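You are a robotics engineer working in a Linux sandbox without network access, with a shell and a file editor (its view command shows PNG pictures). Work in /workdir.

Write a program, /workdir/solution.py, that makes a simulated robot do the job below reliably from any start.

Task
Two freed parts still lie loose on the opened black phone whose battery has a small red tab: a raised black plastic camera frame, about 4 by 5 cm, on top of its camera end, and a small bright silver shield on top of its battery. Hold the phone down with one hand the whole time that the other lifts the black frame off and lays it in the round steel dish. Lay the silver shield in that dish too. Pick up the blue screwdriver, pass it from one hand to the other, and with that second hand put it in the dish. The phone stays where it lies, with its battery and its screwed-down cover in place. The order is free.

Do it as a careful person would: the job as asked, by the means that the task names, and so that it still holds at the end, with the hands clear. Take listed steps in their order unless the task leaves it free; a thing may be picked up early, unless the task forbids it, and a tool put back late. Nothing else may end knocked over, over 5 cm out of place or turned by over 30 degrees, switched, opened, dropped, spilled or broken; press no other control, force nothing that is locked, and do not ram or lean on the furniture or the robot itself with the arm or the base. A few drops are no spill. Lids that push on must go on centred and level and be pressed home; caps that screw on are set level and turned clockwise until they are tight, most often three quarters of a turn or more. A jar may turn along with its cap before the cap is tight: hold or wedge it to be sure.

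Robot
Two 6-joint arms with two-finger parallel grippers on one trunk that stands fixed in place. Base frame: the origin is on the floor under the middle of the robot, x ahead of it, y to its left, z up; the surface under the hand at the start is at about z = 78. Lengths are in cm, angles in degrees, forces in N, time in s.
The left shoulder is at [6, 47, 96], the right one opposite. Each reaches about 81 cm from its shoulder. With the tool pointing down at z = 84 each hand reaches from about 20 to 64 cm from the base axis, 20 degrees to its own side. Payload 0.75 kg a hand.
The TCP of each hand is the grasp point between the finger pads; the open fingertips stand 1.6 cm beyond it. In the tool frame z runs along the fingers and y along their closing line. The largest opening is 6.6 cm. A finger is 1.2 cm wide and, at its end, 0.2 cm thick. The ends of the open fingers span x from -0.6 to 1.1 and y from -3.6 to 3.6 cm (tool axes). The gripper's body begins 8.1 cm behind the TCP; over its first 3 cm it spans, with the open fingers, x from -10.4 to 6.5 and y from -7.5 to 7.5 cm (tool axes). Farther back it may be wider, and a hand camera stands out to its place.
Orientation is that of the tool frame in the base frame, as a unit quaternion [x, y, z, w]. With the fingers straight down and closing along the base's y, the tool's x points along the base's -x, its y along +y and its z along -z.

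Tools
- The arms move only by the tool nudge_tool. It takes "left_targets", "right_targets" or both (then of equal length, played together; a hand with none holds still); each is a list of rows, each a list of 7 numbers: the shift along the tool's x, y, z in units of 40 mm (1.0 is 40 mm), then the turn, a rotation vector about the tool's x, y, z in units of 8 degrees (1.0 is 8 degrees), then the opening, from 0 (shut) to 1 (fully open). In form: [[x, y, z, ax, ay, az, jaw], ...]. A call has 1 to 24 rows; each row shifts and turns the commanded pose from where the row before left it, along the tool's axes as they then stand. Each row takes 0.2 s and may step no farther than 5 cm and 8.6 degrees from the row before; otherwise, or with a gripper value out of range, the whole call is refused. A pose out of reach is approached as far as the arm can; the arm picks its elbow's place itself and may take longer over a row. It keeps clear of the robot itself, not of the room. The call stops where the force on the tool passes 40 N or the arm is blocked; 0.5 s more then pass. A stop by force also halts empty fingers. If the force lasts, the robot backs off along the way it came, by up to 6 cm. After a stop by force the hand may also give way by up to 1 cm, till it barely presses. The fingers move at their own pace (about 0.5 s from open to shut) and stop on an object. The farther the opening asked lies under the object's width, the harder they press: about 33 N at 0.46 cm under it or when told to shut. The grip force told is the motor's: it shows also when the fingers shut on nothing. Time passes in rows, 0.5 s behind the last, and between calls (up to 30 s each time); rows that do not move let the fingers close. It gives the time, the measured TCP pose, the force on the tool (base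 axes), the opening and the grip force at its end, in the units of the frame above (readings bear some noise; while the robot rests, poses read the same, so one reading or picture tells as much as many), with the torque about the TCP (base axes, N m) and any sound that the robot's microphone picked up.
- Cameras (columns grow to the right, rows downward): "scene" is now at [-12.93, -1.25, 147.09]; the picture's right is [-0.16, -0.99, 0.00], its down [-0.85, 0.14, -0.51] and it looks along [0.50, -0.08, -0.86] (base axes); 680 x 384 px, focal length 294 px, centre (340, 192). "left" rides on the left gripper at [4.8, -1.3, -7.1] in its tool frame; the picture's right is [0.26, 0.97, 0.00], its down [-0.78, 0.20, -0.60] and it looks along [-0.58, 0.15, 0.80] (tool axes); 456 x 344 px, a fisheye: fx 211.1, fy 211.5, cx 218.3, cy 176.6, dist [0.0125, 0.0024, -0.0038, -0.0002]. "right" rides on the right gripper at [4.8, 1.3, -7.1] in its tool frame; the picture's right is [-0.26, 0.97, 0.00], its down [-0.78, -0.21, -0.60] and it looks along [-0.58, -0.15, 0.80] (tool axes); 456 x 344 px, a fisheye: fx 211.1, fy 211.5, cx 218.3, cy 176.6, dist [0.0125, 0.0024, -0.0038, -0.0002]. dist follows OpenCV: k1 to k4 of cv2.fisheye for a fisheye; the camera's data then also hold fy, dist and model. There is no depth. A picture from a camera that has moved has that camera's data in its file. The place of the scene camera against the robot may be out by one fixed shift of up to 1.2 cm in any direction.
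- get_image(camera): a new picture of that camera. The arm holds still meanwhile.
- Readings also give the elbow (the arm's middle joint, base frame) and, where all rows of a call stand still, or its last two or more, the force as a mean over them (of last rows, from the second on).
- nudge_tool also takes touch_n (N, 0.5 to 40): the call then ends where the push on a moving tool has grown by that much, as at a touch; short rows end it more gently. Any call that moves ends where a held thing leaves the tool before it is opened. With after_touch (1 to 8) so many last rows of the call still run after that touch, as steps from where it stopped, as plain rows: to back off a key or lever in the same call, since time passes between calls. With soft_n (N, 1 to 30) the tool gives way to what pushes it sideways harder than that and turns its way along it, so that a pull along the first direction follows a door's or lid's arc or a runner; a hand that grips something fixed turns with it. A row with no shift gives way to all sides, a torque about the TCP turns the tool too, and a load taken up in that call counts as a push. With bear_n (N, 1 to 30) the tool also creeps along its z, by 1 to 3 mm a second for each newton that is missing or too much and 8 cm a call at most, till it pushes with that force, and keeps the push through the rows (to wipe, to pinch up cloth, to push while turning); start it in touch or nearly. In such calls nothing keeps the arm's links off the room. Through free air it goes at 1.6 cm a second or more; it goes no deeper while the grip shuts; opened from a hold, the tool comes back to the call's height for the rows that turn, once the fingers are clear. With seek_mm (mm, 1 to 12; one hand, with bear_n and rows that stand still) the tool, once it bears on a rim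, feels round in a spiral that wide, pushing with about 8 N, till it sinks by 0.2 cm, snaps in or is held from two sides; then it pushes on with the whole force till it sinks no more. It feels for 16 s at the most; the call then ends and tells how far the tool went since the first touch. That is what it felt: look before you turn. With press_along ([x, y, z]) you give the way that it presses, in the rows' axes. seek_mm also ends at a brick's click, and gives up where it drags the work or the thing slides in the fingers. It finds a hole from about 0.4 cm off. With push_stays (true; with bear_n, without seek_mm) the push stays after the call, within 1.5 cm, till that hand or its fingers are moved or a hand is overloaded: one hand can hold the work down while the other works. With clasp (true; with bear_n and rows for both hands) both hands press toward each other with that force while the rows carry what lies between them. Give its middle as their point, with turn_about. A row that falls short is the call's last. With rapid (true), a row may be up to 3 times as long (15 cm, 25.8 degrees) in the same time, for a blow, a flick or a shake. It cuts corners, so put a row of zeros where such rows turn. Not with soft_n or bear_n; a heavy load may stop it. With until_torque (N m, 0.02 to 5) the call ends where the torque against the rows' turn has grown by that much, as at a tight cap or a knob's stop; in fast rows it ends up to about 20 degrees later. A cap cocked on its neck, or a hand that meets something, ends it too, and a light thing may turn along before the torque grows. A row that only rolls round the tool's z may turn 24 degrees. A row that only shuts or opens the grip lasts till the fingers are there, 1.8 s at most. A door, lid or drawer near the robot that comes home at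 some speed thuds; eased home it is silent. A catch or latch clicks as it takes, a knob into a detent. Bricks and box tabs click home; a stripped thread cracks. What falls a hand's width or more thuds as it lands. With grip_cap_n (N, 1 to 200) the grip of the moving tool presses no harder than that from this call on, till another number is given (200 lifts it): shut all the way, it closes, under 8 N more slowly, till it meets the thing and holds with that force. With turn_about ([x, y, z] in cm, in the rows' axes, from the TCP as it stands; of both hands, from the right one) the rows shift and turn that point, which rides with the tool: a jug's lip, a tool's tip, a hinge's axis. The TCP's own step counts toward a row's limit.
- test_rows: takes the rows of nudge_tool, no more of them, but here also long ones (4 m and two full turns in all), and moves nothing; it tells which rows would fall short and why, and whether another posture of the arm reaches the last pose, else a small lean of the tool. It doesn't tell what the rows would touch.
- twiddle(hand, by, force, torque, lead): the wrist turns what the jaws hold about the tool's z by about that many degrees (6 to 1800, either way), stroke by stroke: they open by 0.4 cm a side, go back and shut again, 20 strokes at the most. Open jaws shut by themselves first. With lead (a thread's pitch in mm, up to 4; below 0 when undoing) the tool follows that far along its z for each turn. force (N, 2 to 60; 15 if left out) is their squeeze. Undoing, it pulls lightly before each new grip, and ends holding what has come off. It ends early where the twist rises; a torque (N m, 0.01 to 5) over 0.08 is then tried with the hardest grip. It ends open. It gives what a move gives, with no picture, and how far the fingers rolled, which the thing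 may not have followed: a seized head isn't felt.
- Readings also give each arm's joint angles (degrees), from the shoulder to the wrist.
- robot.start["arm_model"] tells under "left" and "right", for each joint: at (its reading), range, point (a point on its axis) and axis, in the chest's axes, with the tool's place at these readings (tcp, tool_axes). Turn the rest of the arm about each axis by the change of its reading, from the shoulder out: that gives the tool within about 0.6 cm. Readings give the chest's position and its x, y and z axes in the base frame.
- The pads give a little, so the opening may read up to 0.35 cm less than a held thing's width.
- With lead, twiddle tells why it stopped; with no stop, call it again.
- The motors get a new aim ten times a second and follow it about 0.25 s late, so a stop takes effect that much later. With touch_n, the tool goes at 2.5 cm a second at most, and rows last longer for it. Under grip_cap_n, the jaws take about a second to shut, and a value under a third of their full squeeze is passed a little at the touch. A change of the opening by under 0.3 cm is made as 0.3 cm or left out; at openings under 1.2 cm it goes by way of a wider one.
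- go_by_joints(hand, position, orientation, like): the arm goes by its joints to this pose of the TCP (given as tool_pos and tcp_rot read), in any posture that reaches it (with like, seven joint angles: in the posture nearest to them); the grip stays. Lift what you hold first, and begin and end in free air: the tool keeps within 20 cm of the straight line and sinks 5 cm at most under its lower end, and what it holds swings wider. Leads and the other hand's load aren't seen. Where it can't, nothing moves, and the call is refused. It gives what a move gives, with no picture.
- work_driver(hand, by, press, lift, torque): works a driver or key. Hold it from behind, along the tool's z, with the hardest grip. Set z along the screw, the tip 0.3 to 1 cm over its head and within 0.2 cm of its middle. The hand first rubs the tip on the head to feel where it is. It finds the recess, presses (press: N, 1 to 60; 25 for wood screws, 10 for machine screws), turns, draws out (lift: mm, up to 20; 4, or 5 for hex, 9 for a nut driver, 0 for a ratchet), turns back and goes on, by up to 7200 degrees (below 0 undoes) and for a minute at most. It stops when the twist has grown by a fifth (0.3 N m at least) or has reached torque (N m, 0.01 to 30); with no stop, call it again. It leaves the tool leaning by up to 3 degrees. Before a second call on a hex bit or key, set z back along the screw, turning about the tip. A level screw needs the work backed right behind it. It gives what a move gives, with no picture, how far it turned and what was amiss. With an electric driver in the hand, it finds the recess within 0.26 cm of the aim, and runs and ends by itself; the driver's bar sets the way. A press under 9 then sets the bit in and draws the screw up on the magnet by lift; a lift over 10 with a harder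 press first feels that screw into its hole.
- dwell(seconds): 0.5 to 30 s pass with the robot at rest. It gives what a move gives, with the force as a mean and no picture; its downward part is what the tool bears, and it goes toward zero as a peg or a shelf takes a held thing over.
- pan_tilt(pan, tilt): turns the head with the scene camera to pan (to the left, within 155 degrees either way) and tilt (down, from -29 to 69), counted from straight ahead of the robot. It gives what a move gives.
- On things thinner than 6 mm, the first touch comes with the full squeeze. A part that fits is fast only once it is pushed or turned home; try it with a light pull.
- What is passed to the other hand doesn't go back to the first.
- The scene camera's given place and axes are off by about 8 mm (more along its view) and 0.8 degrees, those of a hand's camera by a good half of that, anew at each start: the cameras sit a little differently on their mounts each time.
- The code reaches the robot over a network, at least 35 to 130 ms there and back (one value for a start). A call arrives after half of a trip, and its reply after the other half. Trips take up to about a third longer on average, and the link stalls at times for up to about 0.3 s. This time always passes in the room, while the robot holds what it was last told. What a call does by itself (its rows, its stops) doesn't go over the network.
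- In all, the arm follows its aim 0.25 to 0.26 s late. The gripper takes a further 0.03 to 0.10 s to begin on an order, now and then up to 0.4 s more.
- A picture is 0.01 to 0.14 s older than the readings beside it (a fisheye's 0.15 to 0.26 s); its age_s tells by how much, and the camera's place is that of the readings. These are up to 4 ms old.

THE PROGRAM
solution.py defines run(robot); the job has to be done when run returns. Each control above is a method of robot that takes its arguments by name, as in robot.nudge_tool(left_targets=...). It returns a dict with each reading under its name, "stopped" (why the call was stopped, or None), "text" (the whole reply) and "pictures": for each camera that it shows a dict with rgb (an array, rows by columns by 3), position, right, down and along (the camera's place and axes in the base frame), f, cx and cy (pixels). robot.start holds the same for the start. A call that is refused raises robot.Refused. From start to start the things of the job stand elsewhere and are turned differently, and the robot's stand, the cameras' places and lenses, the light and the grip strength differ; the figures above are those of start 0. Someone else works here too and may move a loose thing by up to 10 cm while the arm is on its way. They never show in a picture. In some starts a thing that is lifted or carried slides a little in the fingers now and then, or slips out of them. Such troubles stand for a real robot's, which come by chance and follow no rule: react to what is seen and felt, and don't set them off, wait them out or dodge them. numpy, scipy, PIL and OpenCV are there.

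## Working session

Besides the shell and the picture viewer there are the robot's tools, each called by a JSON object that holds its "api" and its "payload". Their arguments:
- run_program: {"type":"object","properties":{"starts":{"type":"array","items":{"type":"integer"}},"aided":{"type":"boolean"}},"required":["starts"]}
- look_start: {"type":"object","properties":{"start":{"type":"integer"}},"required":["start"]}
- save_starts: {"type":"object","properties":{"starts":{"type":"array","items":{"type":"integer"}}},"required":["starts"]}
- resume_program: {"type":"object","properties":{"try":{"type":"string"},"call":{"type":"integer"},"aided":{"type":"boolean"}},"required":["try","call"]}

Start 0 reads:
time: 0.0
left_tool_pos: [31.15, 16.88, 110.07]
left_tcp_rot: [0.001, 1.0, 0.005, -0.003]
left_wrist_force: [0.8, 0.4, -0.1]
left_wrist_torque: [0.02, 0.02, 0.02]
left_grip_width: 6.6
left_grasp_force: 0.1
left_joint angles: [50.1, 7.7, 0.0, 72.5, 0.0, 100.6, 50.0]
left_elbow: [12.42, 39.41, 124.9]
right_tool_pos: [28.03, -7.54, 105.28]
right_tcp_rot: [-0.001, 1.0, -0.006, -0.003]
right_wrist_force: [-0.6, 0.9, -0.6]
right_wrist_torque: [-0.01, -0.01, -0.03]
right_grip_width: 6.6
right_grasp_force: 0.1
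right_joint angles: [60.9, 19.4, 0.0, 65.0, 0.0, 96.4, 60.7]
right_elbow: [13.6, -33.38, 122.3]
chest position: [0.0, -0.01, 96.0]
chest axes: [[1.0, -0.0002, 0.0], [0.0002, 1.0, 0.0], [0.0, 0.0, 1.0]]
head pan, tilt: [-9.2, 59.4]
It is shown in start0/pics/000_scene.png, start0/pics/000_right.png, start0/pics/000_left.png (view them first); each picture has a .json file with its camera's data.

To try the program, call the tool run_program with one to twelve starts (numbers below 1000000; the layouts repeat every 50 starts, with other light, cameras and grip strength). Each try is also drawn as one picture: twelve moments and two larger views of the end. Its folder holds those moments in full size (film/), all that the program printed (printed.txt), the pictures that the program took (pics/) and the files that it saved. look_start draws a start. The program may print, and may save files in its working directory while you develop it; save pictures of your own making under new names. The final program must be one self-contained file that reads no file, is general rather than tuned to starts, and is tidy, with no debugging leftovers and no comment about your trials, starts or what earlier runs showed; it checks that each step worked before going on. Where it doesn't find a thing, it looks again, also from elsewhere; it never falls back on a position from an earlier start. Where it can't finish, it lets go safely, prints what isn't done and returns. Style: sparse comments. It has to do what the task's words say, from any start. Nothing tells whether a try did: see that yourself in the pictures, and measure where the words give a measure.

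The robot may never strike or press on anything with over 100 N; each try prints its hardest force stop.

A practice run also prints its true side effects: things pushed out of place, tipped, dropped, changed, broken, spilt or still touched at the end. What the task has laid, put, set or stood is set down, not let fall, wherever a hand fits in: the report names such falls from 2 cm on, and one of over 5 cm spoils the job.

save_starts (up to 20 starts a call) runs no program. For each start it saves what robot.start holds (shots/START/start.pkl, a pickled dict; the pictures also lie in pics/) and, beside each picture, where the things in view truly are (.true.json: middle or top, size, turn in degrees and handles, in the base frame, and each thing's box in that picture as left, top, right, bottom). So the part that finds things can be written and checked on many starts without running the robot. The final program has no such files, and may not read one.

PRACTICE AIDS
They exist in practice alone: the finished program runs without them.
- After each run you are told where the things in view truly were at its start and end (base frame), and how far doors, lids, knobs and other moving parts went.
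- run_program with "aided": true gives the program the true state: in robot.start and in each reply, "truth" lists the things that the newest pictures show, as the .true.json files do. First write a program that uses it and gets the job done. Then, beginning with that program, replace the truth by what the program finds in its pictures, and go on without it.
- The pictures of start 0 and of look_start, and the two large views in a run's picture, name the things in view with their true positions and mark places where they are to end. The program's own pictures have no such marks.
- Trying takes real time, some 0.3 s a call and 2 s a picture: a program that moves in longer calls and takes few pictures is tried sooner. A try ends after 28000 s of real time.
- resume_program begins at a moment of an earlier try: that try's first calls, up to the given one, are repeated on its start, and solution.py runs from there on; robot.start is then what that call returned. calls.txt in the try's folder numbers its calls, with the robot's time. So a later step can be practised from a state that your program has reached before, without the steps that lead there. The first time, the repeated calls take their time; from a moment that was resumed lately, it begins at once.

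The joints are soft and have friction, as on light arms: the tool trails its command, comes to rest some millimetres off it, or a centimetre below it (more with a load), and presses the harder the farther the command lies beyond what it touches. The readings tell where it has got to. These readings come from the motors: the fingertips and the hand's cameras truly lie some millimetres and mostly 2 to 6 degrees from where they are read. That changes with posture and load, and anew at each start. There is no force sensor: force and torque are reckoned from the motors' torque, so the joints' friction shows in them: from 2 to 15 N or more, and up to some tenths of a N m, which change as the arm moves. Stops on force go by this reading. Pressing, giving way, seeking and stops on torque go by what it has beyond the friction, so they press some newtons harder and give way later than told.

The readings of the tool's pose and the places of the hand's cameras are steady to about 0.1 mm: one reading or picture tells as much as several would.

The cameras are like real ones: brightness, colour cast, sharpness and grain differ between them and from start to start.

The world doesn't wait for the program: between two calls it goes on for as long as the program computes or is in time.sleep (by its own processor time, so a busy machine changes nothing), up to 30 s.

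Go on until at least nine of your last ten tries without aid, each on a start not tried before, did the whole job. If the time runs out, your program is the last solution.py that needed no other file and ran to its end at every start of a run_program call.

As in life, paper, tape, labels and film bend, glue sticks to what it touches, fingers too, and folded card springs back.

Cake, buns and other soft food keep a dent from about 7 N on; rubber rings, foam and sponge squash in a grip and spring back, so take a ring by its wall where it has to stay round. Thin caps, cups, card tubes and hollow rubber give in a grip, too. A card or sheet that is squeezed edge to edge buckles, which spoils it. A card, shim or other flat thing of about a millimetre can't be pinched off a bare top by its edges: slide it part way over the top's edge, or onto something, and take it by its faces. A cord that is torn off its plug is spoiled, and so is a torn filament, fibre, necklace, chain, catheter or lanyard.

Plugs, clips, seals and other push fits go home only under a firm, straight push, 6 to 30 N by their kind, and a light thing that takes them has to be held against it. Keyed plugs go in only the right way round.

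```bash
cd /workdir; ls -laR . | head -50; cat start0/pics/*.json; nproc; free -g; python3 -c "import cv2, numpy, scipy; print(cv2.__version__, numpy.__version__, scipy.__version__)"
```

```text
.:
total 16
drwxr-xr-x  4 agent agent 4096 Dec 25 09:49 .
drwxr-xr-x 22 root  root  4096 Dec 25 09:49 ..
drwxr-xr-x  2 agent agent 4096 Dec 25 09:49 pics
drwxr-xr-x  3 agent agent 4096 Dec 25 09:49 start0

./pics:
total 8
drwxr-xr-x 2 agent agent 4096 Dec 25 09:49 .
drwxr-xr-x 4 agent agent 4096 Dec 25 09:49 ..

./start0:
total 12
drwxr-xr-x 3 agent agent 4096 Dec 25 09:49 .
drwxr-xr-x 4 agent agent 4096 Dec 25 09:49 ..
drwxr-xr-x 2 agent agent 4096 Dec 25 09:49 pics

./start0/pics:
total 848
drwxr-xr-x 2 agent agent   4096 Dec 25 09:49 .
drwxr-xr-x 3 agent agent   4096 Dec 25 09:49 ..
-rw-r--r-- 1 agent agent    273 Jan  1  1970 000_left.json
-rw-r--r-- 1 agent agent 254624 Jan  1  1970 000_left.png
-rw-r--r-- 1 agent agent    273 Jan  1  1970 000_right.json
-rw-r--r-- 1 agent agent 231880 Jan  1  1970 000_right.png
-rw-r--r-- 1 agent agent    198 Jan  1  1970 000_scene.json
-rw-r--r-- 1 agent agent 355550 Jan  1  1970 000_scene.png
{"position": [26.45, 15.66, 117.24], "right": [-0.2539, 0.9672, 0.0105], "down": [0.7804, 0.1984, 0.5931], "along": [0.5715, 0.1588, -0.8051], "f": 211.1, "cx": 218.3, "cy": 176.6, "fy": 211.5, "dist": [0.0125, 0.0024, -0.0038, -0.0002], "model": "fisheye", "age_s": 0.206}{"position": [23.32, -6.18, 112.38], "right": [0.2544, 0.967, -0.0134], "down": [0.7795, -0.1969, 0.5946], "along": [0.5723, -0.1617, -0.8039], "f": 211.1, "cx": 218.3, "cy": 176.6, "fy": 211.5, "dist": [0.0125, 0.0024, -0.0038, -0.0002], "model": "fisheye", "age_s": 0.21}{"position": [-12.93, -1.25, 147.09], "right": [-0.1598, -0.9871, 0.0], "down": [-0.8501, 0.1377, -0.5084], "along":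 [0.5018, -0.0813, -0.8611], "f": 293.7, "cx": 340.0, "cy": 192.0, "age_s": 0.042}2
               total        used        free      shared  buff/cache   available
Mem:               3           0           3           0           0           3
Swap:              0           0           0
4.12.0 2.3.5 1.16.1
```

View /workdir/start0/pics/000_scene.png

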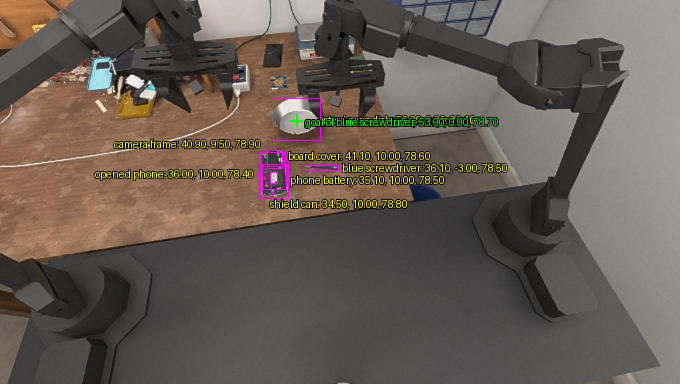

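View /workdir/start0/pics/000_right.png

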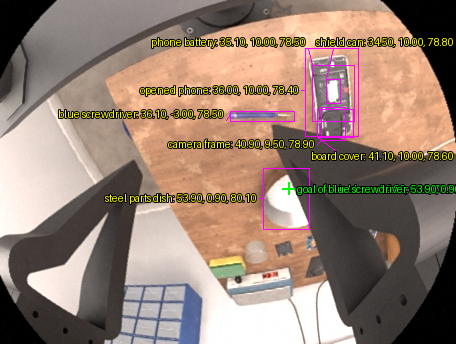

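View /workdir/start0/pics/000_left.png

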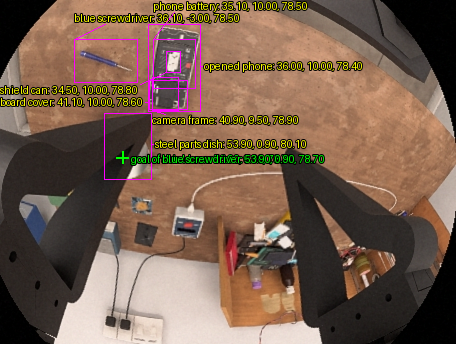

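{"api": "save_starts", "payload": {"starts": [0,1,2,3,4,5,6,7,8,9,10,11,12,13,14,15,16,17,18,19]}}

```text
shots/0: start.pkl, pics/000_scene.true.json, pics/000_right.true.json, pics/000_left.true.json
shots/1: start.pkl, pics/000_scene.true.json, pics/000_right.true.json, pics/000_left.true.json
shots/2: start.pkl, pics/000_scene.true.json, pics/000_right.true.json, pics/000_left.true.json
shots/3: start.pkl, pics/000_scene.true.json, pics/000_right.true.json, pics/000_left.true.json
shots/4: start.pkl, pics/000_scene.true.json, pics/000_right.true.json, pics/000_left.true.json
shots/5: start.pkl, pics/000_scene.true.json, pics/000_right.true.json, pics/000_left.true.json
shots/6: start.pkl, pics/000_scene.true.json, pics/000_right.true.json, pics/000_left.true.json
shots/7: start.pkl, pics/000_scene.true.json, pics/000_right.true.json, pics/000_left.true.json
shots/8: start.pkl, pics/000_scene.true.json, pics/000_right.true.json, pics/000_left.true.json
shots/9: start.pkl, pics/000_scene.true.json, pics/000_right.true.json, pics/000_left.true.json
shots/10: start.pkl, pics/000_scene.true.json, pics/000_right.true.json, pics/000_left.true.json
shots/11: start.pkl, pics/000_scene.true.json, pics/000_right.true.json, pics/000_left.true.json
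shots/12: start.pkl, pics/000_scene.true.json, pics/000_right.true.json, pics/000_left.true.json
shots/13: start.pkl, pics/000_scene.true.json, pics/000_right.true.json, pics/000_left.true.json
shots/14: start.pkl, pics/000_scene.true.json, pics/000_right.true.json, pics/000_left.true.json
shots/15: start.pkl, pics/000_scene.true.json, pics/000_right.true.json, pics/000_left.true.json
shots/16: start.pkl, pics/000_scene.true.json, pics/000_right.true.json, pics/000_left.true.json
shots/17: start.pkl, pics/000_scene.true.json, pics/000_right.true.json, pics/000_left.true.json
shots/18: start.pkl, pics/000_scene.true.json, pics/000_right.true.json, pics/000_left.true.json
shots/19: start.pkl, pics/000_scene.true.json, pics/000_right.true.json, pics/000_left.true.json
```

```bash
cd /workdir; ls shots/0 shots/0/pics; cat shots/0/pics/000_scene.true.json; echo; python3 -c "
import pickle
d=pickle.load(open('shots/0/start.pkl','rb'))
for k,v in d.items():
    if k=='pictures':
        for c,p in v.items():
            print(c,{a:(b if a!='rgb' else b.shape) for a,b in p.items()})
    else: print(k,':',v)
"
```

```text
shots/0:
pics
start.pkl

shots/0/pics:
000_left.json
000_left.png
000_left.true.json
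000_right.json
000_right.png
000_right.true.json
000_scene.json
000_scene.png
000_scene.true.json
{"time_s": 0.0, "things": [{"name": "opened phone", "centre": [36.0, 10.0, 78.4], "size": [7.2, 14.6, 0.7], "yaw": -90.0, "tilt": 0, "foot_top_z": [78.0, 78.7], "box": [260, 152, 288, 198]}, {"name": "camera frame", "centre": [40.9, 9.5, 78.9], "size": [4.0, 5.7, 0.4], "yaw": -90.0, "tilt": 0, "foot_top_z": [78.7, 79.1], "box": [267, 150, 282, 168]}, {"name": "steel parts dish", "centre": [53.9, 0.9, 80.1], "size": [15.0, 14.6, 4.3], "yaw": -1.0, "tilt": 0, "foot_top_z": [78.0, 82.3], "box": [273, 98, 320, 140]}, {"name": "shield can", "centre": [34.5, 10.0, 78.8], "size": [1.8, 3.6, 0.1], "yaw": -90.0, "tilt": 0, "foot_top_z": [78.7, 78.8], "box": [270, 172, 277, 183]}, {"name": "blue screwdriver", "centre": [36.1, -3.0, 78.5], "size": [1.1, 11.2, 1.1], "yaw": 166.0, "tilt": 1, "foot_top_z": [77.8, 79.1], "box": [305, 165, 338, 170]}, {"name": "phone battery", "centre": [35.1, 10.0, 78.5], "size": [6.1, 7.4, 0.4], "yaw": -90.0, "tilt": 0, "foot_top_z": [78.3, 78.7], "box": [262, 164, 286, 189]}, {"name": "board cover", "centre": [41.1, 10.0, 78.6], "size": [6.8, 4.0, 0.2], "yaw": -90.0, "tilt": 0, "foot_top_z": [78.5, 78.7], "box": [261, 152, 284, 166]}]}
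stopped : None
text : time: 0.0
left_tool_pos: [31.15, 16.88, 110.07]
left_tcp_rot: [0.001, 1.0, 0.005, -0.003]
left_wrist_force: [0.8, 0.4, -0.1]
left_wrist_torque: [0.02, 0.02, 0.02]
left_grip_width: 6.6
left_grasp_force: 0.1
left_joint angles: [50.1, 7.7, 0.0, 72.5, 0.0, 100.6, 50.0]
left_elbow: [12.42, 39.41, 124.9]
right_tool_pos: [28.03, -7.54, 105.28]
right_tcp_rot: [-0.001, 1.0, -0.006, -0.003]
right_wrist_force: [-0.6, 0.9, -0.6]
right_wrist_torque: [-0.01, -0.01, -0.03]
right_grip_width: 6.6
right_grasp_force: 0.1
right_joint angles: [60.9, 19.4, 0.0, 65.0, 0.0, 96.4, 60.7]
right_elbow: [13.6, -33.38, 122.3]
chest position: [0.0, -0.01, 96.0]
chest axes: [[1.0, -0.0002, 0.0], [0.0002, 1.0, 0.0], [0.0, 0.0, 1.0]]
head pan, tilt: [-9.2, 59.4]
time : 0.0
left_tool_pos : [31.15, 16.88, 110.07]
left_tcp_rot : [0.001, 1.0, 0.005, -0.003]
left_wrist_force : [0.8, 0.4, -0.1]
left_wrist_torque : [0.02, 0.02, 0.02]
left_grip_width : 6.6
left_grasp_force : 0.1
left_joint angles : [50.1, 7.7, 0.0, 72.5, 0.0, 100.6, 50.0]
left_elbow : [12.42, 39.41, 124.9]
right_tool_pos : [28.03, -7.54, 105.28]
right_tcp_rot : [-0.001, 1.0, -0.006, -0.003]
right_wrist_force : [-0.6, 0.9, -0.6]
right_wrist_torque : [-0.01, -0.01, -0.03]
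right_grip_width : 6.6
right_grasp_force : 0.1
right_joint angles : [60.9, 19.4, 0.0, 65.0, 0.0, 96.4, 60.7]
right_elbow : [13.6, -33.38, 122.3]
chest position : [0.0, -0.01, 96.0]
chest axes : [[1.0, -0.0002, 0.0], [0.0002, 1.0, 0.0], [0.0, 0.0, 1.0]]
head pan, tilt : [-9.2, 59.4]
scene {'position': array([-12.93,  -1.25, 147.09]), 'right': array([-0.1598, -0.9871,  0.    ]), 'down': array([-0.8501,  0.1377, -0.5084]), 'along': array([ 0.5018, -0.0813, -0.8611]), 'f': 293.7, 'cx': 340.0, 'cy': 192.0, 'age_s': 0.042, 'rgb': (384, 680, 3)}
right {'position': array([ 23.32,  -6.18, 112.38]), 'right': array([ 0.2544,  0.967 , -0.0134]), 'down': array([ 0.7795, -0.1969,  0.5946]), 'along': array([ 0.5723, -0.1617, -0.8039]), 'f': 211.1, 'cx': 218.3, 'cy': 176.6, 'fy': 211.5, 'dist': array([ 0.0125,  0.0024, -0.0038, -0.0002]), 'model': 'fisheye', 'age_s': 0.21, 'rgb': (344, 456, 3)}
left {'position': array([ 26.45,  15.66, 117.24]), 'right': array([-0.2539,  0.9672,  0.0105]), 'down': array([0.7804, 0.1984, 0.5931]), 'along': array([ 0.5715,  0.1588, -0.8051]), 'f': 211.1, 'cx': 218.3, 'cy': 176.6, 'fy': 211.5, 'dist': array([ 0.0125,  0.0024, -0.0038, -0.0002]), 'model': 'fisheye', 'age_s': 0.206, 'rgb': (344, 456, 3)}
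arm_model : {'left': {'at': [50.13, 7.71, 0.0, 72.46, 0.01, 100.56, 49.99], 'range': [[-175.0, 175.0], [-104.0, 70.0], [0.0, 0.0], [2.0, 178.0], [-175.0, 175.0], [-105.0, 126.0], [-175.0, 175.0]], 'point': [[6.0, 47.0, -4.81], [6.0, 47.0, 0.0], [6.0, 47.0, 0.0], [12.36, 39.38, 28.93], [25.0, 24.26, 32.34], [31.31, 16.7, 34.05], [31.23, 16.8, 23.58]], 'axis': [[0.0, 0.0, -1.0], [0.7675, 0.6411, 0.0], [0.0, 0.0, 0.0], [0.7675, 0.6411, 0.0], [-0.6317, 0.7562, -0.1707], [0.7675, 0.641, -0.0002], [0.0083, -0.0096, 0.9999]], 'slides': [False, False, False, False, False, False, False], 'tcp': [31.15, 16.89, 14.08], 'tool_axes': [[-1.0, 0.0017, 0.0075], [0.0017, 1.0, 0.0096], [-0.0075, 0.0096, -0.9999]]}, 'right': {'at': [60.85, 19.42, 0.0, 64.97, 0.03, 96.4, 60.7], 'range': [[-175.0, 175.0], [-104.0, 70.0], [0.0, 0.0], [2.0, 178.0], [-175.0, 175.0], [-105.0, 126.0], [-175.0, 175.0]], 'point': [[6.0, -47.0, -4.8], [6.0, -47.0, 0.0], [6.0, -47.0, 0.0], [13.59, -33.39, 26.31], [23.29, -16.0, 28.27], [28.14, -7.31, 29.25], [28.06, -7.43, 18.77]], 'axis': [[0.0, 0.0, 1.0], [-0.8734, 0.4871, 0.0], [0.0, 0.0, 0.0], [-0.8734, 0.4871, 0.0], [0.4847, 0.8692, 0.0978], [-0.8734, 0.487, 0.0005], [-0.0071, -0.0118, -0.9999]], 'slides': [False, False, False, False, False, False, False], 'tcp': [28.0, -7.54, 9.27], 'tool_axes': [[-1.0, -0.0019, 0.0063], [-0.002, 0.9999, -0.0117], [-0.0063, -0.0118, -0.9999]]}}
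```

{"api": "save_starts", "payload": {"starts": [20,21,22,23,24,25,26,27,28,29,30,31,32,33,34,35,36,37,38,39]}}

```text
shots/20: start.pkl, pics/000_scene.true.json, pics/000_right.true.json, pics/000_left.true.json
shots/21: start.pkl, pics/000_scene.true.json, pics/000_right.true.json, pics/000_left.true.json
shots/22: start.pkl, pics/000_scene.true.json, pics/000_right.true.json, pics/000_left.true.json
shots/23: start.pkl, pics/000_scene.true.json, pics/000_right.true.json, pics/000_left.true.json
shots/24: start.pkl, pics/000_scene.true.json, pics/000_right.true.json, pics/000_left.true.json
shots/25: start.pkl, pics/000_scene.true.json, pics/000_right.true.json, pics/000_left.true.json
shots/26: start.pkl, pics/000_scene.true.json, pics/000_right.true.json, pics/000_left.true.json
shots/27: start.pkl, pics/000_scene.true.json, pics/000_right.true.json, pics/000_left.true.json
shots/28: start.pkl, pics/000_scene.true.json, pics/000_right.true.json, pics/000_left.true.json
shots/29: start.pkl, pics/000_scene.true.json, pics/000_right.true.json, pics/000_left.true.json
shots/30: start.pkl, pics/000_scene.true.json, pics/000_right.true.json, pics/000_left.true.json
shots/31: start.pkl, pics/000_scene.true.json, pics/000_right.true.json, pics/000_left.true.json
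shots/32: start.pkl, pics/000_scene.true.json, pics/000_right.true.json, pics/000_left.true.json
shots/33: start.pkl, pics/000_scene.true.json, pics/000_right.true.json, pics/000_left.true.json
shots/34: start.pkl, pics/000_scene.true.json, pics/000_right.true.json, pics/000_left.true.json
shots/35: start.pkl, pics/000_scene.true.json, pics/000_right.true.json, pics/000_left.true.json
shots/36: start.pkl, pics/000_scene.true.json, pics/000_right.true.json, pics/000_left.true.json
shots/37: start.pkl, pics/000_scene.true.json, pics/000_right.true.json, pics/000_left.true.json
shots/38: start.pkl, pics/000_scene.true.json, pics/000_right.true.json, pics/000_left.true.json
shots/39: start.pkl, pics/000_scene.true.json, pics/000_right.true.json, pics/000_left.true.json
```

```bash
cd /workdir; cat > tab.py <<'E'
import json,pickle,glob,os
for s in sorted(int(os.path.basename(p)) for p in glob.glob('shots/*')):
    T={}
    for c in ('scene','left','right'):
        for t in json.load(open(f'shots/{s}/pics/000_{c}.true.json'))['things']: T[t['name']]=t
    d=pickle.load(open(f'shots/{s}/start.pkl','rb'))
    print(s,' | '.join(f"{n.split()[-1][:6]} {T[n]['centre']} {T[n]['yaw']:.0f}" for n in ['opened phone','camera frame','shield can','blue screwdriver','steel parts dish'] if n in T), [n for n in T if n not in ['opened phone','camera frame','shield can','blue screwdriver','steel parts dish','phone battery','board cover']])
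    print('      ',[T[n]['size'] for n in ['opened phone','camera frame','shield can','blue screwdriver','steel parts dish'] if n in T], d['left_tool_pos'],d['right_tool_pos'],d['head pan, tilt'],d['pictures']['scene']['position'],d['pictures']['scene']['f'])
E
python3 tab.py
```

```text
0 phone [36.0, 10.0, 78.4] -90 | frame [40.9, 9.5, 78.9] -90 | can [34.5, 10.0, 78.8] -90 | screwd [36.1, -3.0, 78.5] 166 | dish [53.9, 0.9, 80.1] -1 []
       [[7.2, 14.6, 0.7], [4.0, 5.7, 0.4], [1.8, 3.6, 0.1], [1.1, 11.2, 1.1], [15.0, 14.6, 4.3]] [31.15, 16.88, 110.07] [28.03, -7.54, 105.28] [-9.2, 59.4] [-12.93  -1.25 147.09] 293.7
1 phone [41.0, 5.0, 78.4] -90 | frame [45.9, 4.5, 78.9] -90 | can [39.5, 5.0, 78.8] -90 | screwd [52.6, -10.6, 78.5] -8 | dish [62.0, 6.2, 80.1] -87 ['usb plug']
       [[7.2, 14.6, 0.7], [4.0, 5.7, 0.4], [1.8, 3.6, 0.1], [1.1, 11.2, 1.1], [15.0, 14.6, 4.3]] [38.21, 23.52, 100.93] [27.79, -8.24, 108.78] [-22.8, 55.4] [-12.92  -3.28 147.66] 234.6
2 phone [36.0, 0.0, 78.4] -90 | frame [40.9, -0.5, 78.9] -90 | can [34.5, 0.0, 78.8] -90 | screwd [30.7, -21.1, 78.5] 146 | dish [57.2, -5.3, 80.1] -56 ['small plastic cup']
       [[7.2, 14.6, 0.7], [4.0, 5.7, 0.4], [1.8, 3.6, 0.1], [1.1, 11.2, 1.1], [15.0, 14.6, 4.3]] [27.98, 7.65, 108.53] [35.01, -22.93, 105.56] [-25.3, 54.1] [-12.9   -3.69 147.86] 228.8
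3 phone [36.0, 10.0, 78.4] -90 | frame [40.9, 9.5, 78.9] -90 | can [34.5, 10.0, 78.8] -90 | screwd [29.8, -6.5, 78.5] -84 | dish [60.4, 5.6, 80.1] -67 []
       [[7.2, 14.6, 0.7], [4.0, 5.7, 0.4], [1.8, 3.6, 0.1], [1.1, 11.2, 1.1], [15.0, 14.6, 4.3]] [31.2, 16.9, 111.16] [28.05, -7.24, 105.09] [18.8, 48.4] [-11.86   3.02 148.75] 296.4
4 phone [36.0, 5.0, 78.4] -90 | frame [40.9, 4.5, 78.9] -90 | can [34.5, 5.0, 78.8] -90 | screwd [33.7, -11.7, 78.5] -11 | dish [56.4, -1.9, 80.1] -16 []
       [[7.2, 14.6, 0.7], [4.0, 5.7, 0.4], [1.8, 3.6, 0.1], [1.1, 11.2, 1.1], [15.0, 14.6, 4.3]] [26.26, 12.38, 108.03] [26.87, -11.01, 107.66] [1.2, 55.8] [-12.31   0.18 147.61] 262.0
5 phone [36.0, 5.0, 78.4] -90 | frame [40.9, 4.5, 78.9] -90 | can [34.5, 5.0, 78.8] -90 | screwd [44.7, -8.2, 78.5] 11 | dish [57.2, 5.4, 80.1] -105 ['small plastic cup']
       [[7.2, 14.6, 0.7], [4.0, 5.7, 0.4], [1.8, 3.6, 0.1], [1.1, 11.2, 1.1], [15.0, 14.6, 4.3]] [30.8, 17.53, 105.82] [33.86, -10.3, 100.83] [-5.7, 55.9] [-12.36  -0.84 147.59] 273.5
6 phone [41.0, 10.0, 78.4] -90 | frame [45.9, 9.5, 78.9] -90 | can [39.5, 10.0, 78.8] -90 | screwd [43.1, -8.5, 78.5] -52 | dish [60.0, 4.7, 80.1] 101 []
       [[7.2, 14.6, 0.7], [4.0, 5.7, 0.4], [1.8, 3.6, 0.1], [1.1, 11.2, 1.1], [15.0, 14.6, 4.3]] [31.55, 16.19, 108.05] [33.44, -11.58, 100.78] [-5.7, 45.7] [-11.11  -0.96 149.19] 262.3
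7 phone [36.0, 10.0, 78.4] -90 | frame [40.9, 9.5, 78.9] -90 | can [34.5, 10.0, 78.8] -90 | screwd [36.3, -1.3, 78.5] -39 | dish [54.5, -0.5, 80.1] 165 ['small plastic cup']
       [[7.2, 14.6, 0.7], [4.0, 5.7, 0.4], [1.8, 3.6, 0.1], [1.1, 11.2, 1.1], [15.0, 14.6, 4.3]] [29.55, 19.66, 111.01] [34.52, -7.89, 100.71] [13.6, 55.4] [-12.49   1.99 147.66] 297.5
8 phone [36.0, 10.0, 78.4] -90 | frame [40.9, 9.5, 78.9] -90 | can [34.5, 10.0, 78.8] -90 | screwd [43.5, -12.4, 78.5] -55 | dish [57.4, 8.7, 80.1] -92 ['small plastic cup']
       [[7.2, 14.6, 0.7], [4.0, 5.7, 0.4], [1.8, 3.6, 0.1], [1.1, 11.2, 1.1], [15.0, 14.6, 4.3]] [31.71, 15.85, 108.33] [33.46, -11.5, 105.24] [6.0, 43.4] [-10.86   1.04 149.6 ] 279.6
9 phone [36.0, 5.0, 78.4] -90 | frame [40.9, 4.5, 78.9] -90 | can [34.5, 5.0, 78.8] -90 | screwd [34.7, -10.1, 78.5] -94 | dish [55.9, 2.1, 80.1] -39 ['small plastic cup']
       [[7.2, 14.6, 0.7], [4.0, 5.7, 0.4], [1.8, 3.6, 0.1], [1.1, 11.2, 1.1], [15.0, 14.6, 4.3]] [26.2, 12.57, 109.28] [32.5, -14.06, 103.99] [14.2, 56.2] [-12.62   2.05 147.54] 255.1
10 phone [36.0, 0.0, 78.4] -90 | frame [40.9, -0.5, 78.9] -90 | can [34.5, 0.0, 78.8] -90 | screwd [27.9, -21.7, 78.5] 58 | dish [58.8, -6.3, 80.1] -162 ['small plastic cup', 'usb plug']
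       [[7.2, 14.6, 0.7], [4.0, 5.7, 0.4], [1.8, 3.6, 0.1], [1.1, 11.2, 1.1], [15.0, 14.6, 4.3]] [33.36, 11.83, 100.77] [34.94, -23.1, 103.17] [-6.4, 51.3] [-11.77  -1.   148.29] 256.7
11 phone [36.0, 0.0, 78.4] -90 | frame [40.9, -0.5, 78.9] -90 | can [34.5, 0.0, 78.8] -90 | screwd [37.3, -10.3, 78.5] -85 | dish [57.5, -7.2, 80.1] -87 ['small plastic cup']
       [[7.2, 14.6, 0.7], [4.0, 5.7, 0.4], [1.8, 3.6, 0.1], [1.1, 11.2, 1.1], [15.0, 14.6, 4.3]] [28.28, 6.36, 107.05] [32.36, -14.35, 100.82] [9.6, 50.3] [-11.72   1.52 148.43] 294.9
12 phone [36.0, 0.0, 78.4] -90 | frame [40.9, -0.5, 78.9] -90 | can [34.5, 0.0, 78.8] -90 | screwd [43.3, -16.5, 78.5] 168 | dish [58.6, -5.8, 80.1] -116 ['usb plug', 'charger switch']
       [[7.2, 14.6, 0.7], [4.0, 5.7, 0.4], [1.8, 3.6, 0.1], [1.1, 11.2, 1.1], [15.0, 14.6, 4.3]] [33.57, 11.31, 100.79] [30.91, -17.27, 107.94] [-16.1, 46.5] [-11.52  -2.65 149.07] 280.6
13 phone [36.0, 5.0, 78.4] -90 | frame [40.9, 4.5, 78.9] -90 | can [34.5, 5.0, 78.8] -90 | screwd [35.5, -5.3, 78.5] -71 | dish [55.7, 0.4, 80.1] 135 ['usb plug']
       [[7.2, 14.6, 0.7], [4.0, 5.7, 0.4], [1.8, 3.6, 0.1], [1.1, 11.2, 1.1], [15.0, 14.6, 4.3]] [33.2, 12.28, 100.86] [26.3, -12.24, 108.94] [12.4, 47.1] [-11.43   2.03 148.96] 290.7
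14 phone [36.0, 5.0, 78.4] -90 | frame [40.9, 4.5, 78.9] -90 | can [34.5, 5.0, 78.8] -90 | screwd [39.3, -7.5, 78.5] 79 | dish [56.1, -5.9, 80.1] 179 ['usb plug', 'charger switch', 'small plastic cup', 'bench charger']
       [[7.2, 14.6, 0.7], [4.0, 5.7, 0.4], [1.8, 3.6, 0.1], [1.1, 11.2, 1.1], [15.0, 14.6, 4.3]] [37.88, 17.79, 100.89] [33.1, -12.53, 100.81] [3.1, 52.3] [-11.86   0.47 148.13] 268.5
15 phone [36.0, 5.0, 78.4] -90 | frame [40.9, 4.5, 78.9] -90 | can [34.5, 5.0, 78.8] -90 | screwd [25.8, -13.4, 78.5] -112 | dish [56.6, -3.8, 80.1] 171 ['usb plug']
       [[7.2, 14.6, 0.7], [4.0, 5.7, 0.4], [1.8, 3.6, 0.1], [1.1, 11.2, 1.1], [15.0, 14.6, 4.3]] [32.68, 13.49, 100.89] [33.26, -12.27, 105.1] [17.5, 51.5] [-12.16   2.69 148.25] 294.6
16 phone [36.0, 5.0, 78.4] -90 | frame [40.9, 4.5, 78.9] -90 | can [34.5, 5.0, 78.8] -90 | screwd [26.1, -13.5, 78.5] -79 | dish [59.6, 1.5, 80.1] -56 ['usb plug']
       [[7.2, 14.6, 0.7], [4.0, 5.7, 0.4], [1.8, 3.6, 0.1], [1.1, 11.2, 1.1], [15.0, 14.6, 4.3]] [33.39, 11.8, 100.81] [26.93, -10.8, 106.41] [7.0, 53.6] [-12.08   1.07 147.93] 279.5
17 phone [36.0, 5.0, 78.4] -90 | frame [40.9, 4.5, 78.9] -90 | can [34.5, 5.0, 78.8] -90 | screwd [26.6, -3.9, 78.5] 106 | dish [57.4, 4.3, 80.1] -70 []
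       [[7.2, 14.6, 0.7], [4.0, 5.7, 0.4], [1.8, 3.6, 0.1], [1.1, 11.2, 1.1], [15.0, 14.6, 4.3]] [35.1, 22.84, 107.89] [27.03, -10.3, 107.75] [-18.3, 46.4] [-11.62  -3.   149.08] 228.9
18 phone [36.0, 5.0, 78.4] -90 | frame [40.9, 4.5, 78.9] -90 | can [34.5, 5.0, 78.8] -90 | screwd [27.5, -15.0, 78.5] 52 | dish [57.8, 4.8, 80.1] -80 ['small plastic cup']
       [[7.2, 14.6, 0.7], [4.0, 5.7, 0.4], [1.8, 3.6, 0.1], [1.1, 11.2, 1.1], [15.0, 14.6, 4.3]] [27.19, 10.12, 108.14] [33.58, -11.13, 100.73] [-27.4, 49.7] [-12.54  -4.22 148.54] 237.9
19 phone [36.0, 0.0, 78.4] -90 | frame [40.9, -0.5, 78.9] -90 | can [34.5, 0.0, 78.8] -90 | screwd [34.2, -21.6, 78.5] -171 | dish [54.7, -7.2, 80.1] -3 []
       [[7.2, 14.6, 0.7], [4.0, 5.7, 0.4], [1.8, 3.6, 0.1], [1.1, 11.2, 1.1], [15.0, 14.6, 4.3]] [28.49, 5.63, 106.07] [33.68, -24.87, 109.85] [9.6, 42.3] [-10.83   1.68 149.78] 285.5
20 phone [36.0, 15.0, 78.4] -90 | frame [40.9, 14.5, 78.9] -90 | can [34.5, 15.0, 78.8] -90 | screwd [31.6, 0.5, 78.5] -90 | dish [59.1, 9.7, 80.1] -71 ['usb plug']
       [[7.2, 14.6, 0.7], [4.0, 5.7, 0.4], [1.8, 3.6, 0.1], [1.1, 11.2, 1.1], [15.0, 14.6, 4.3]] [35.66, 21.91, 106.39] [28.38, -5.89, 105.57] [5.3, 50.1] [-11.6    0.85 148.48] 244.3
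21 phone [36.0, 5.0, 78.4] -90 | frame [40.9, 4.5, 78.9] -90 | can [34.5, 5.0, 78.8] -90 | screwd [36.7, -2.9, 78.5] 68 | dish [55.3, -6.8, 80.1] -36 ['usb plug', 'charger switch']
       [[7.2, 14.6, 0.7], [4.0, 5.7, 0.4], [1.8, 3.6, 0.1], [1.1, 11.2, 1.1], [15.0, 14.6, 4.3]] [37.65, 18.21, 100.83] [31.1, -16.97, 104.85] [7.7, 60.2] [-13.01   1.04 146.98] 230.9
22 phone [36.0, 10.0, 78.4] -90 | frame [40.9, 9.5, 78.9] -90 | can [34.5, 10.0, 78.8] -90 | screwd [25.8, -10.6, 78.5] 110 | dish [58.1, 0.9, 80.1] 95 ['usb plug', 'small plastic cup', 'charger switch']
       [[7.2, 14.6, 0.7], [4.0, 5.7, 0.4], [1.8, 3.6, 0.1], [1.1, 11.2, 1.1], [15.0, 14.6, 4.3]] [36.61, 20.23, 104.26] [33.2, -12.24, 100.76] [18.5, 52.6] [-12.34   2.79 148.08] 312.1
23 phone [36.0, 10.0, 78.4] -90 | frame [40.9, 9.5, 78.9] -90 | can [34.5, 10.0, 78.8] -90 | screwd [40.4, 0.0, 78.5] -119 | dish [55.3, 6.3, 80.1] -94 ['usb plug']
       [[7.2, 14.6, 0.7], [4.0, 5.7, 0.4], [1.8, 3.6, 0.1], [1.1, 11.2, 1.1], [15.0, 14.6, 4.3]] [34.89, 23.03, 103.68] [27.98, -7.58, 106.24] [-16.6, 59.1] [-13.12  -2.25 147.12] 295.0
24 phone [36.0, 5.0, 78.4] -90 | frame [40.9, 4.5, 78.9] -90 | can [34.5, 5.0, 78.8] -90 | screwd [27.4, -5.7, 78.5] 60 | dish [57.3, 2.7, 80.1] 166 []
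       [[7.2, 14.6, 0.7], [4.0, 5.7, 0.4], [1.8, 3.6, 0.1], [1.1, 11.2, 1.1], [15.0, 14.6, 4.3]] [30.7, 17.73, 106.7] [26.64, -11.51, 108.85] [-3.6, 57.4] [-12.54  -0.51 147.38] 254.8
25 phone [36.0, 5.0, 78.4] -90 | frame [40.9, 4.5, 78.9] -90 | can [34.5, 5.0, 78.8] -90 | screwd [40.4, -14.0, 78.5] 165 | dish [56.3, 0.6, 80.1] -19 ['usb plug']
       [[7.2, 14.6, 0.7], [4.0, 5.7, 0.4], [1.8, 3.6, 0.1], [1.1, 11.2, 1.1], [15.0, 14.6, 4.3]] [33.62, 11.19, 100.87] [31.81, -15.56, 108.74] [-28.3, 57.7] [-13.54  -3.85 147.33] 233.6
26 phone [36.0, 5.0, 78.4] -90 | frame [40.9, 4.5, 78.9] -90 | can [34.5, 5.0, 78.8] -90 | screwd [26.3, -19.7, 78.5] 30 | dish [54.4, -0.2, 80.1] -97 []
       [[7.2, 14.6, 0.7], [4.0, 5.7, 0.4], [1.8, 3.6, 0.1], [1.1, 11.2, 1.1], [15.0, 14.6, 4.3]] [32.05, 15.08, 103.72] [31.0, -17.07, 109.3] [-15.4, 48.2] [-11.68  -2.49 148.78] 231.7
27 phone [36.0, 5.0, 78.4] -90 | frame [40.9, 4.5, 78.9] -90 | can [34.5, 5.0, 78.8] -90 | screwd [33.1, -17.5, 78.5] 136 | dish [55.9, -3.4, 80.1] -116 []
       [[7.2, 14.6, 0.7], [4.0, 5.7, 0.4], [1.8, 3.6, 0.1], [1.1, 11.2, 1.1], [15.0, 14.6, 4.3]] [32.81, 13.41, 106.1] [31.93, -15.3, 105.57] [-28.6, 49.2] [-12.58  -4.42 148.63] 248.9
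28 phone [36.0, 0.0, 78.4] -90 | frame [40.9, -0.5, 78.9] -90 | can [34.5, 0.0, 78.8] -90 | screwd [28.5, -18.3, 78.5] -10 | dish [58.0, -0.4, 80.1] 95 []
       [[7.2, 14.6, 0.7], [4.0, 5.7, 0.4], [1.8, 3.6, 0.1], [1.1, 11.2, 1.1], [15.0, 14.6, 4.3]] [32.42, 14.16, 103.99] [31.74, -15.73, 105.15] [-9.8, 47.9] [-11.44  -1.6  148.83] 234.4
29 phone [36.0, 15.0, 78.4] -90 | frame [40.9, 14.5, 78.9] -90 | can [34.5, 15.0, 78.8] -90 | screwd [24.1, 2.8, 78.5] 7 | dish [60.9, 9.2, 80.1] -29 ['small plastic cup', 'usb plug', 'charger switch', 'tape scrap']
       [[7.2, 14.6, 0.7], [4.0, 5.7, 0.4], [1.8, 3.6, 0.1], [1.1, 11.2, 1.1], [15.0, 14.6, 4.3]] [40.64, 33.22, 105.52] [35.26, -3.01, 100.66] [9.9, 47.2] [-11.37   1.64 148.94] 263.2
30 phone [41.0, 10.0, 78.4] -90 | frame [45.9, 9.5, 78.9] -90 | can [39.5, 10.0, 78.8] -90 | screwd [41.4, -8.0, 78.5] -47 | dish [65.1, 8.1, 80.1] 21 []
       [[7.2, 14.6, 0.7], [4.0, 5.7, 0.4], [1.8, 3.6, 0.1], [1.1, 11.2, 1.1], [15.0, 14.6, 4.3]] [35.58, 22.07, 106.75] [27.58, -8.9, 105.65] [-9.7, 43.6] [-10.97  -1.66 149.56] 239.2
31 phone [36.0, 0.0, 78.4] -90 | frame [40.9, -0.5, 78.9] -90 | can [34.5, 0.0, 78.8] -90 | screwd [43.4, -19.3, 78.5] 2 | dish [57.6, -5.9, 80.1] -30 ['usb plug', 'charger switch']
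       [[7.2, 14.6, 0.7], [4.0, 5.7, 0.4], [1.8, 3.6, 0.1], [1.1, 11.2, 1.1], [15.0, 14.6, 4.3]] [34.47, 8.22, 100.81] [29.58, -19.48, 113.55] [-16.9, 42.2] [-11.12  -2.91 149.8 ] 275.2
32 phone [36.0, 5.0, 78.4] -90 | frame [40.9, 4.5, 78.9] -90 | can [34.5, 5.0, 78.8] -90 | screwd [39.7, -2.8, 78.5] 116 | dish [59.1, 3.0, 80.1] -173 ['small plastic cup', 'usb plug']
       [[7.2, 14.6, 0.7], [4.0, 5.7, 0.4], [1.8, 3.6, 0.1], [1.1, 11.2, 1.1], [15.0, 14.6, 4.3]] [32.19, 14.82, 100.83] [33.59, -11.16, 100.84] [20.7, 45.7] [-11.68   3.4  149.2 ] 305.1
33 phone [41.0, 5.0, 78.4] -90 | frame [45.9, 4.5, 78.9] -90 | can [39.5, 5.0, 78.8] -90 | screwd [40.1, -3.8, 78.5] 66 | dish [60.5, 3.3, 80.1] -17 []
       [[7.2, 14.6, 0.7], [4.0, 5.7, 0.4], [1.8, 3.6, 0.1], [1.1, 11.2, 1.1], [15.0, 14.6, 4.3]] [32.69, 13.55, 100.8] [34.05, -9.73, 100.78] [-9.4, 50.9] [-11.79  -1.48 148.34] 290.4
34 phone [36.0, 0.0, 78.4] -90 | frame [40.9, -0.5, 78.9] -90 | can [34.5, 0.0, 78.8] -90 | screwd [26.9, -11.9, 78.5] -177 | dish [58.9, -4.7, 80.1] 48 ['usb plug']
       [[7.2, 14.6, 0.7], [4.0, 5.7, 0.4], [1.8, 3.6, 0.1], [1.1, 11.2, 1.1], [15.0, 14.6, 4.3]] [33.59, 11.24, 103.47] [32.66, -13.67, 103.02] [-9.2, 41.2] [-10.72  -1.62 149.97] 264.9
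35 phone [41.0, 0.0, 78.4] -90 | frame [45.9, -0.5, 78.9] -90 | can [39.5, 0.0, 78.8] -90 | screwd [39.8, -14.4, 78.5] 5 | dish [60.1, -3.2, 80.1] 152 []
       [[7.2, 14.6, 0.7], [4.0, 5.7, 0.4], [1.8, 3.6, 0.1], [1.1, 11.2, 1.1], [15.0, 14.6, 4.3]] [34.3, 8.73, 100.71] [35.88, -21.54, 105.85] [-10.5, 58.7] [-12.85  -1.46 147.19] 231.8
36 phone [36.0, 5.0, 78.4] -90 | frame [40.9, 4.5, 78.9] -90 | can [34.5, 5.0, 78.8] -90 | screwd [41.3, -8.0, 78.5] 52 | dish [60.6, 2.5, 80.1] -18 []
       [[7.2, 14.6, 0.7], [4.0, 5.7, 0.4], [1.8, 3.6, 0.1], [1.1, 11.2, 1.1], [15.0, 14.6, 4.3]] [30.71, 17.74, 111.96] [27.47, -9.31, 107.47] [-1.0, 54.8] [-1.2170e+01 -1.4000e-01  1.4776e+02] 263.1
37 phone [41.0, 10.0, 78.4] -90 | frame [45.9, 9.5, 78.9] -90 | can [39.5, 10.0, 78.8] -90 | screwd [30.7, -9.9, 78.5] 168 | dish [64.7, 9.3, 80.1] -4 []
       [[7.2, 14.6, 0.7], [4.0, 5.7, 0.4], [1.8, 3.6, 0.1], [1.1, 11.2, 1.1], [15.0, 14.6, 4.3]] [34.48, 23.79, 109.03] [33.63, -10.95, 100.8] [12.5, 54.2] [-12.3    1.86 147.83] 313.4
38 phone [36.0, 5.0, 78.4] -90 | frame [40.9, 4.5, 78.9] -90 | can [34.5, 5.0, 78.8] -90 | screwd [26.8, -2.7, 78.5] -100 | dish [57.8, 1.4, 80.1] -37 ['small plastic cup']
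       [[7.2, 14.6, 0.7], [4.0, 5.7, 0.4], [1.8, 3.6, 0.1], [1.1, 11.2, 1.1], [15.0, 14.6, 4.3]] [32.61, 13.97, 105.39] [33.28, -12.07, 100.86] [-7.3, 52.8] [-11.98  -1.12 148.05] 273.3
39 phone [36.0, 5.0, 78.4] -90 | frame [40.9, 4.5, 78.9] -90 | can [34.5, 5.0, 78.8] -90 | screwd [26.3, -3.2, 78.5] -114 | dish [56.2, -3.8, 80.1] -164 ['small plastic cup']
       [[7.2, 14.6, 0.7], [4.0, 5.7, 0.4], [1.8, 3.6, 0.1], [1.1, 11.2, 1.1], [15.0, 14.6, 4.3]] [26.43, 12.05, 106.97] [32.07, -14.94, 100.87] [-10.5, 61.1] [-13.21  -1.38 146.86] 251.4
```

```bash
cd /workdir; mkdir -p v; cat > mont.py <<'E'
import sys,cv2,numpy as np
def mont(files,out,cols=3,scale=1.0):
    ims=[cv2.imread(f) if isinstance(f,str) else f for f in files]
    ims=[cv2.resize(i,None,fx=scale,fy=scale,interpolation=cv2.INTER_CUBIC) for i in ims]
    h=max(i.shape[0] for i in ims);w=max(i.shape[1] for i in ims)
    rows=(len(ims)+cols-1)//cols
    M=np.zeros((rows*h,cols*w,3),np.uint8)
    for k,i in enumerate(ims):
        M[k//cols*h:k//cols*h+i.shape[0],k%cols*w:k%cols*w+i.shape[1]]=i
    cv2.imwrite(out,M)
if __name__=='__main__':
    mont(sys.argv[4:],sys.argv[1],int(sys.argv[2]),float(sys.argv[3]))
E
python3 mont.py v/a.png 3 1 shots/{1,2,3,10,14,17,21,29,37}/pics/000_scene.png
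python3 mont.py v/b.png 2 2 shots/{1,13}/pics/000_{left,right}.png
```

```text
(no output)
```

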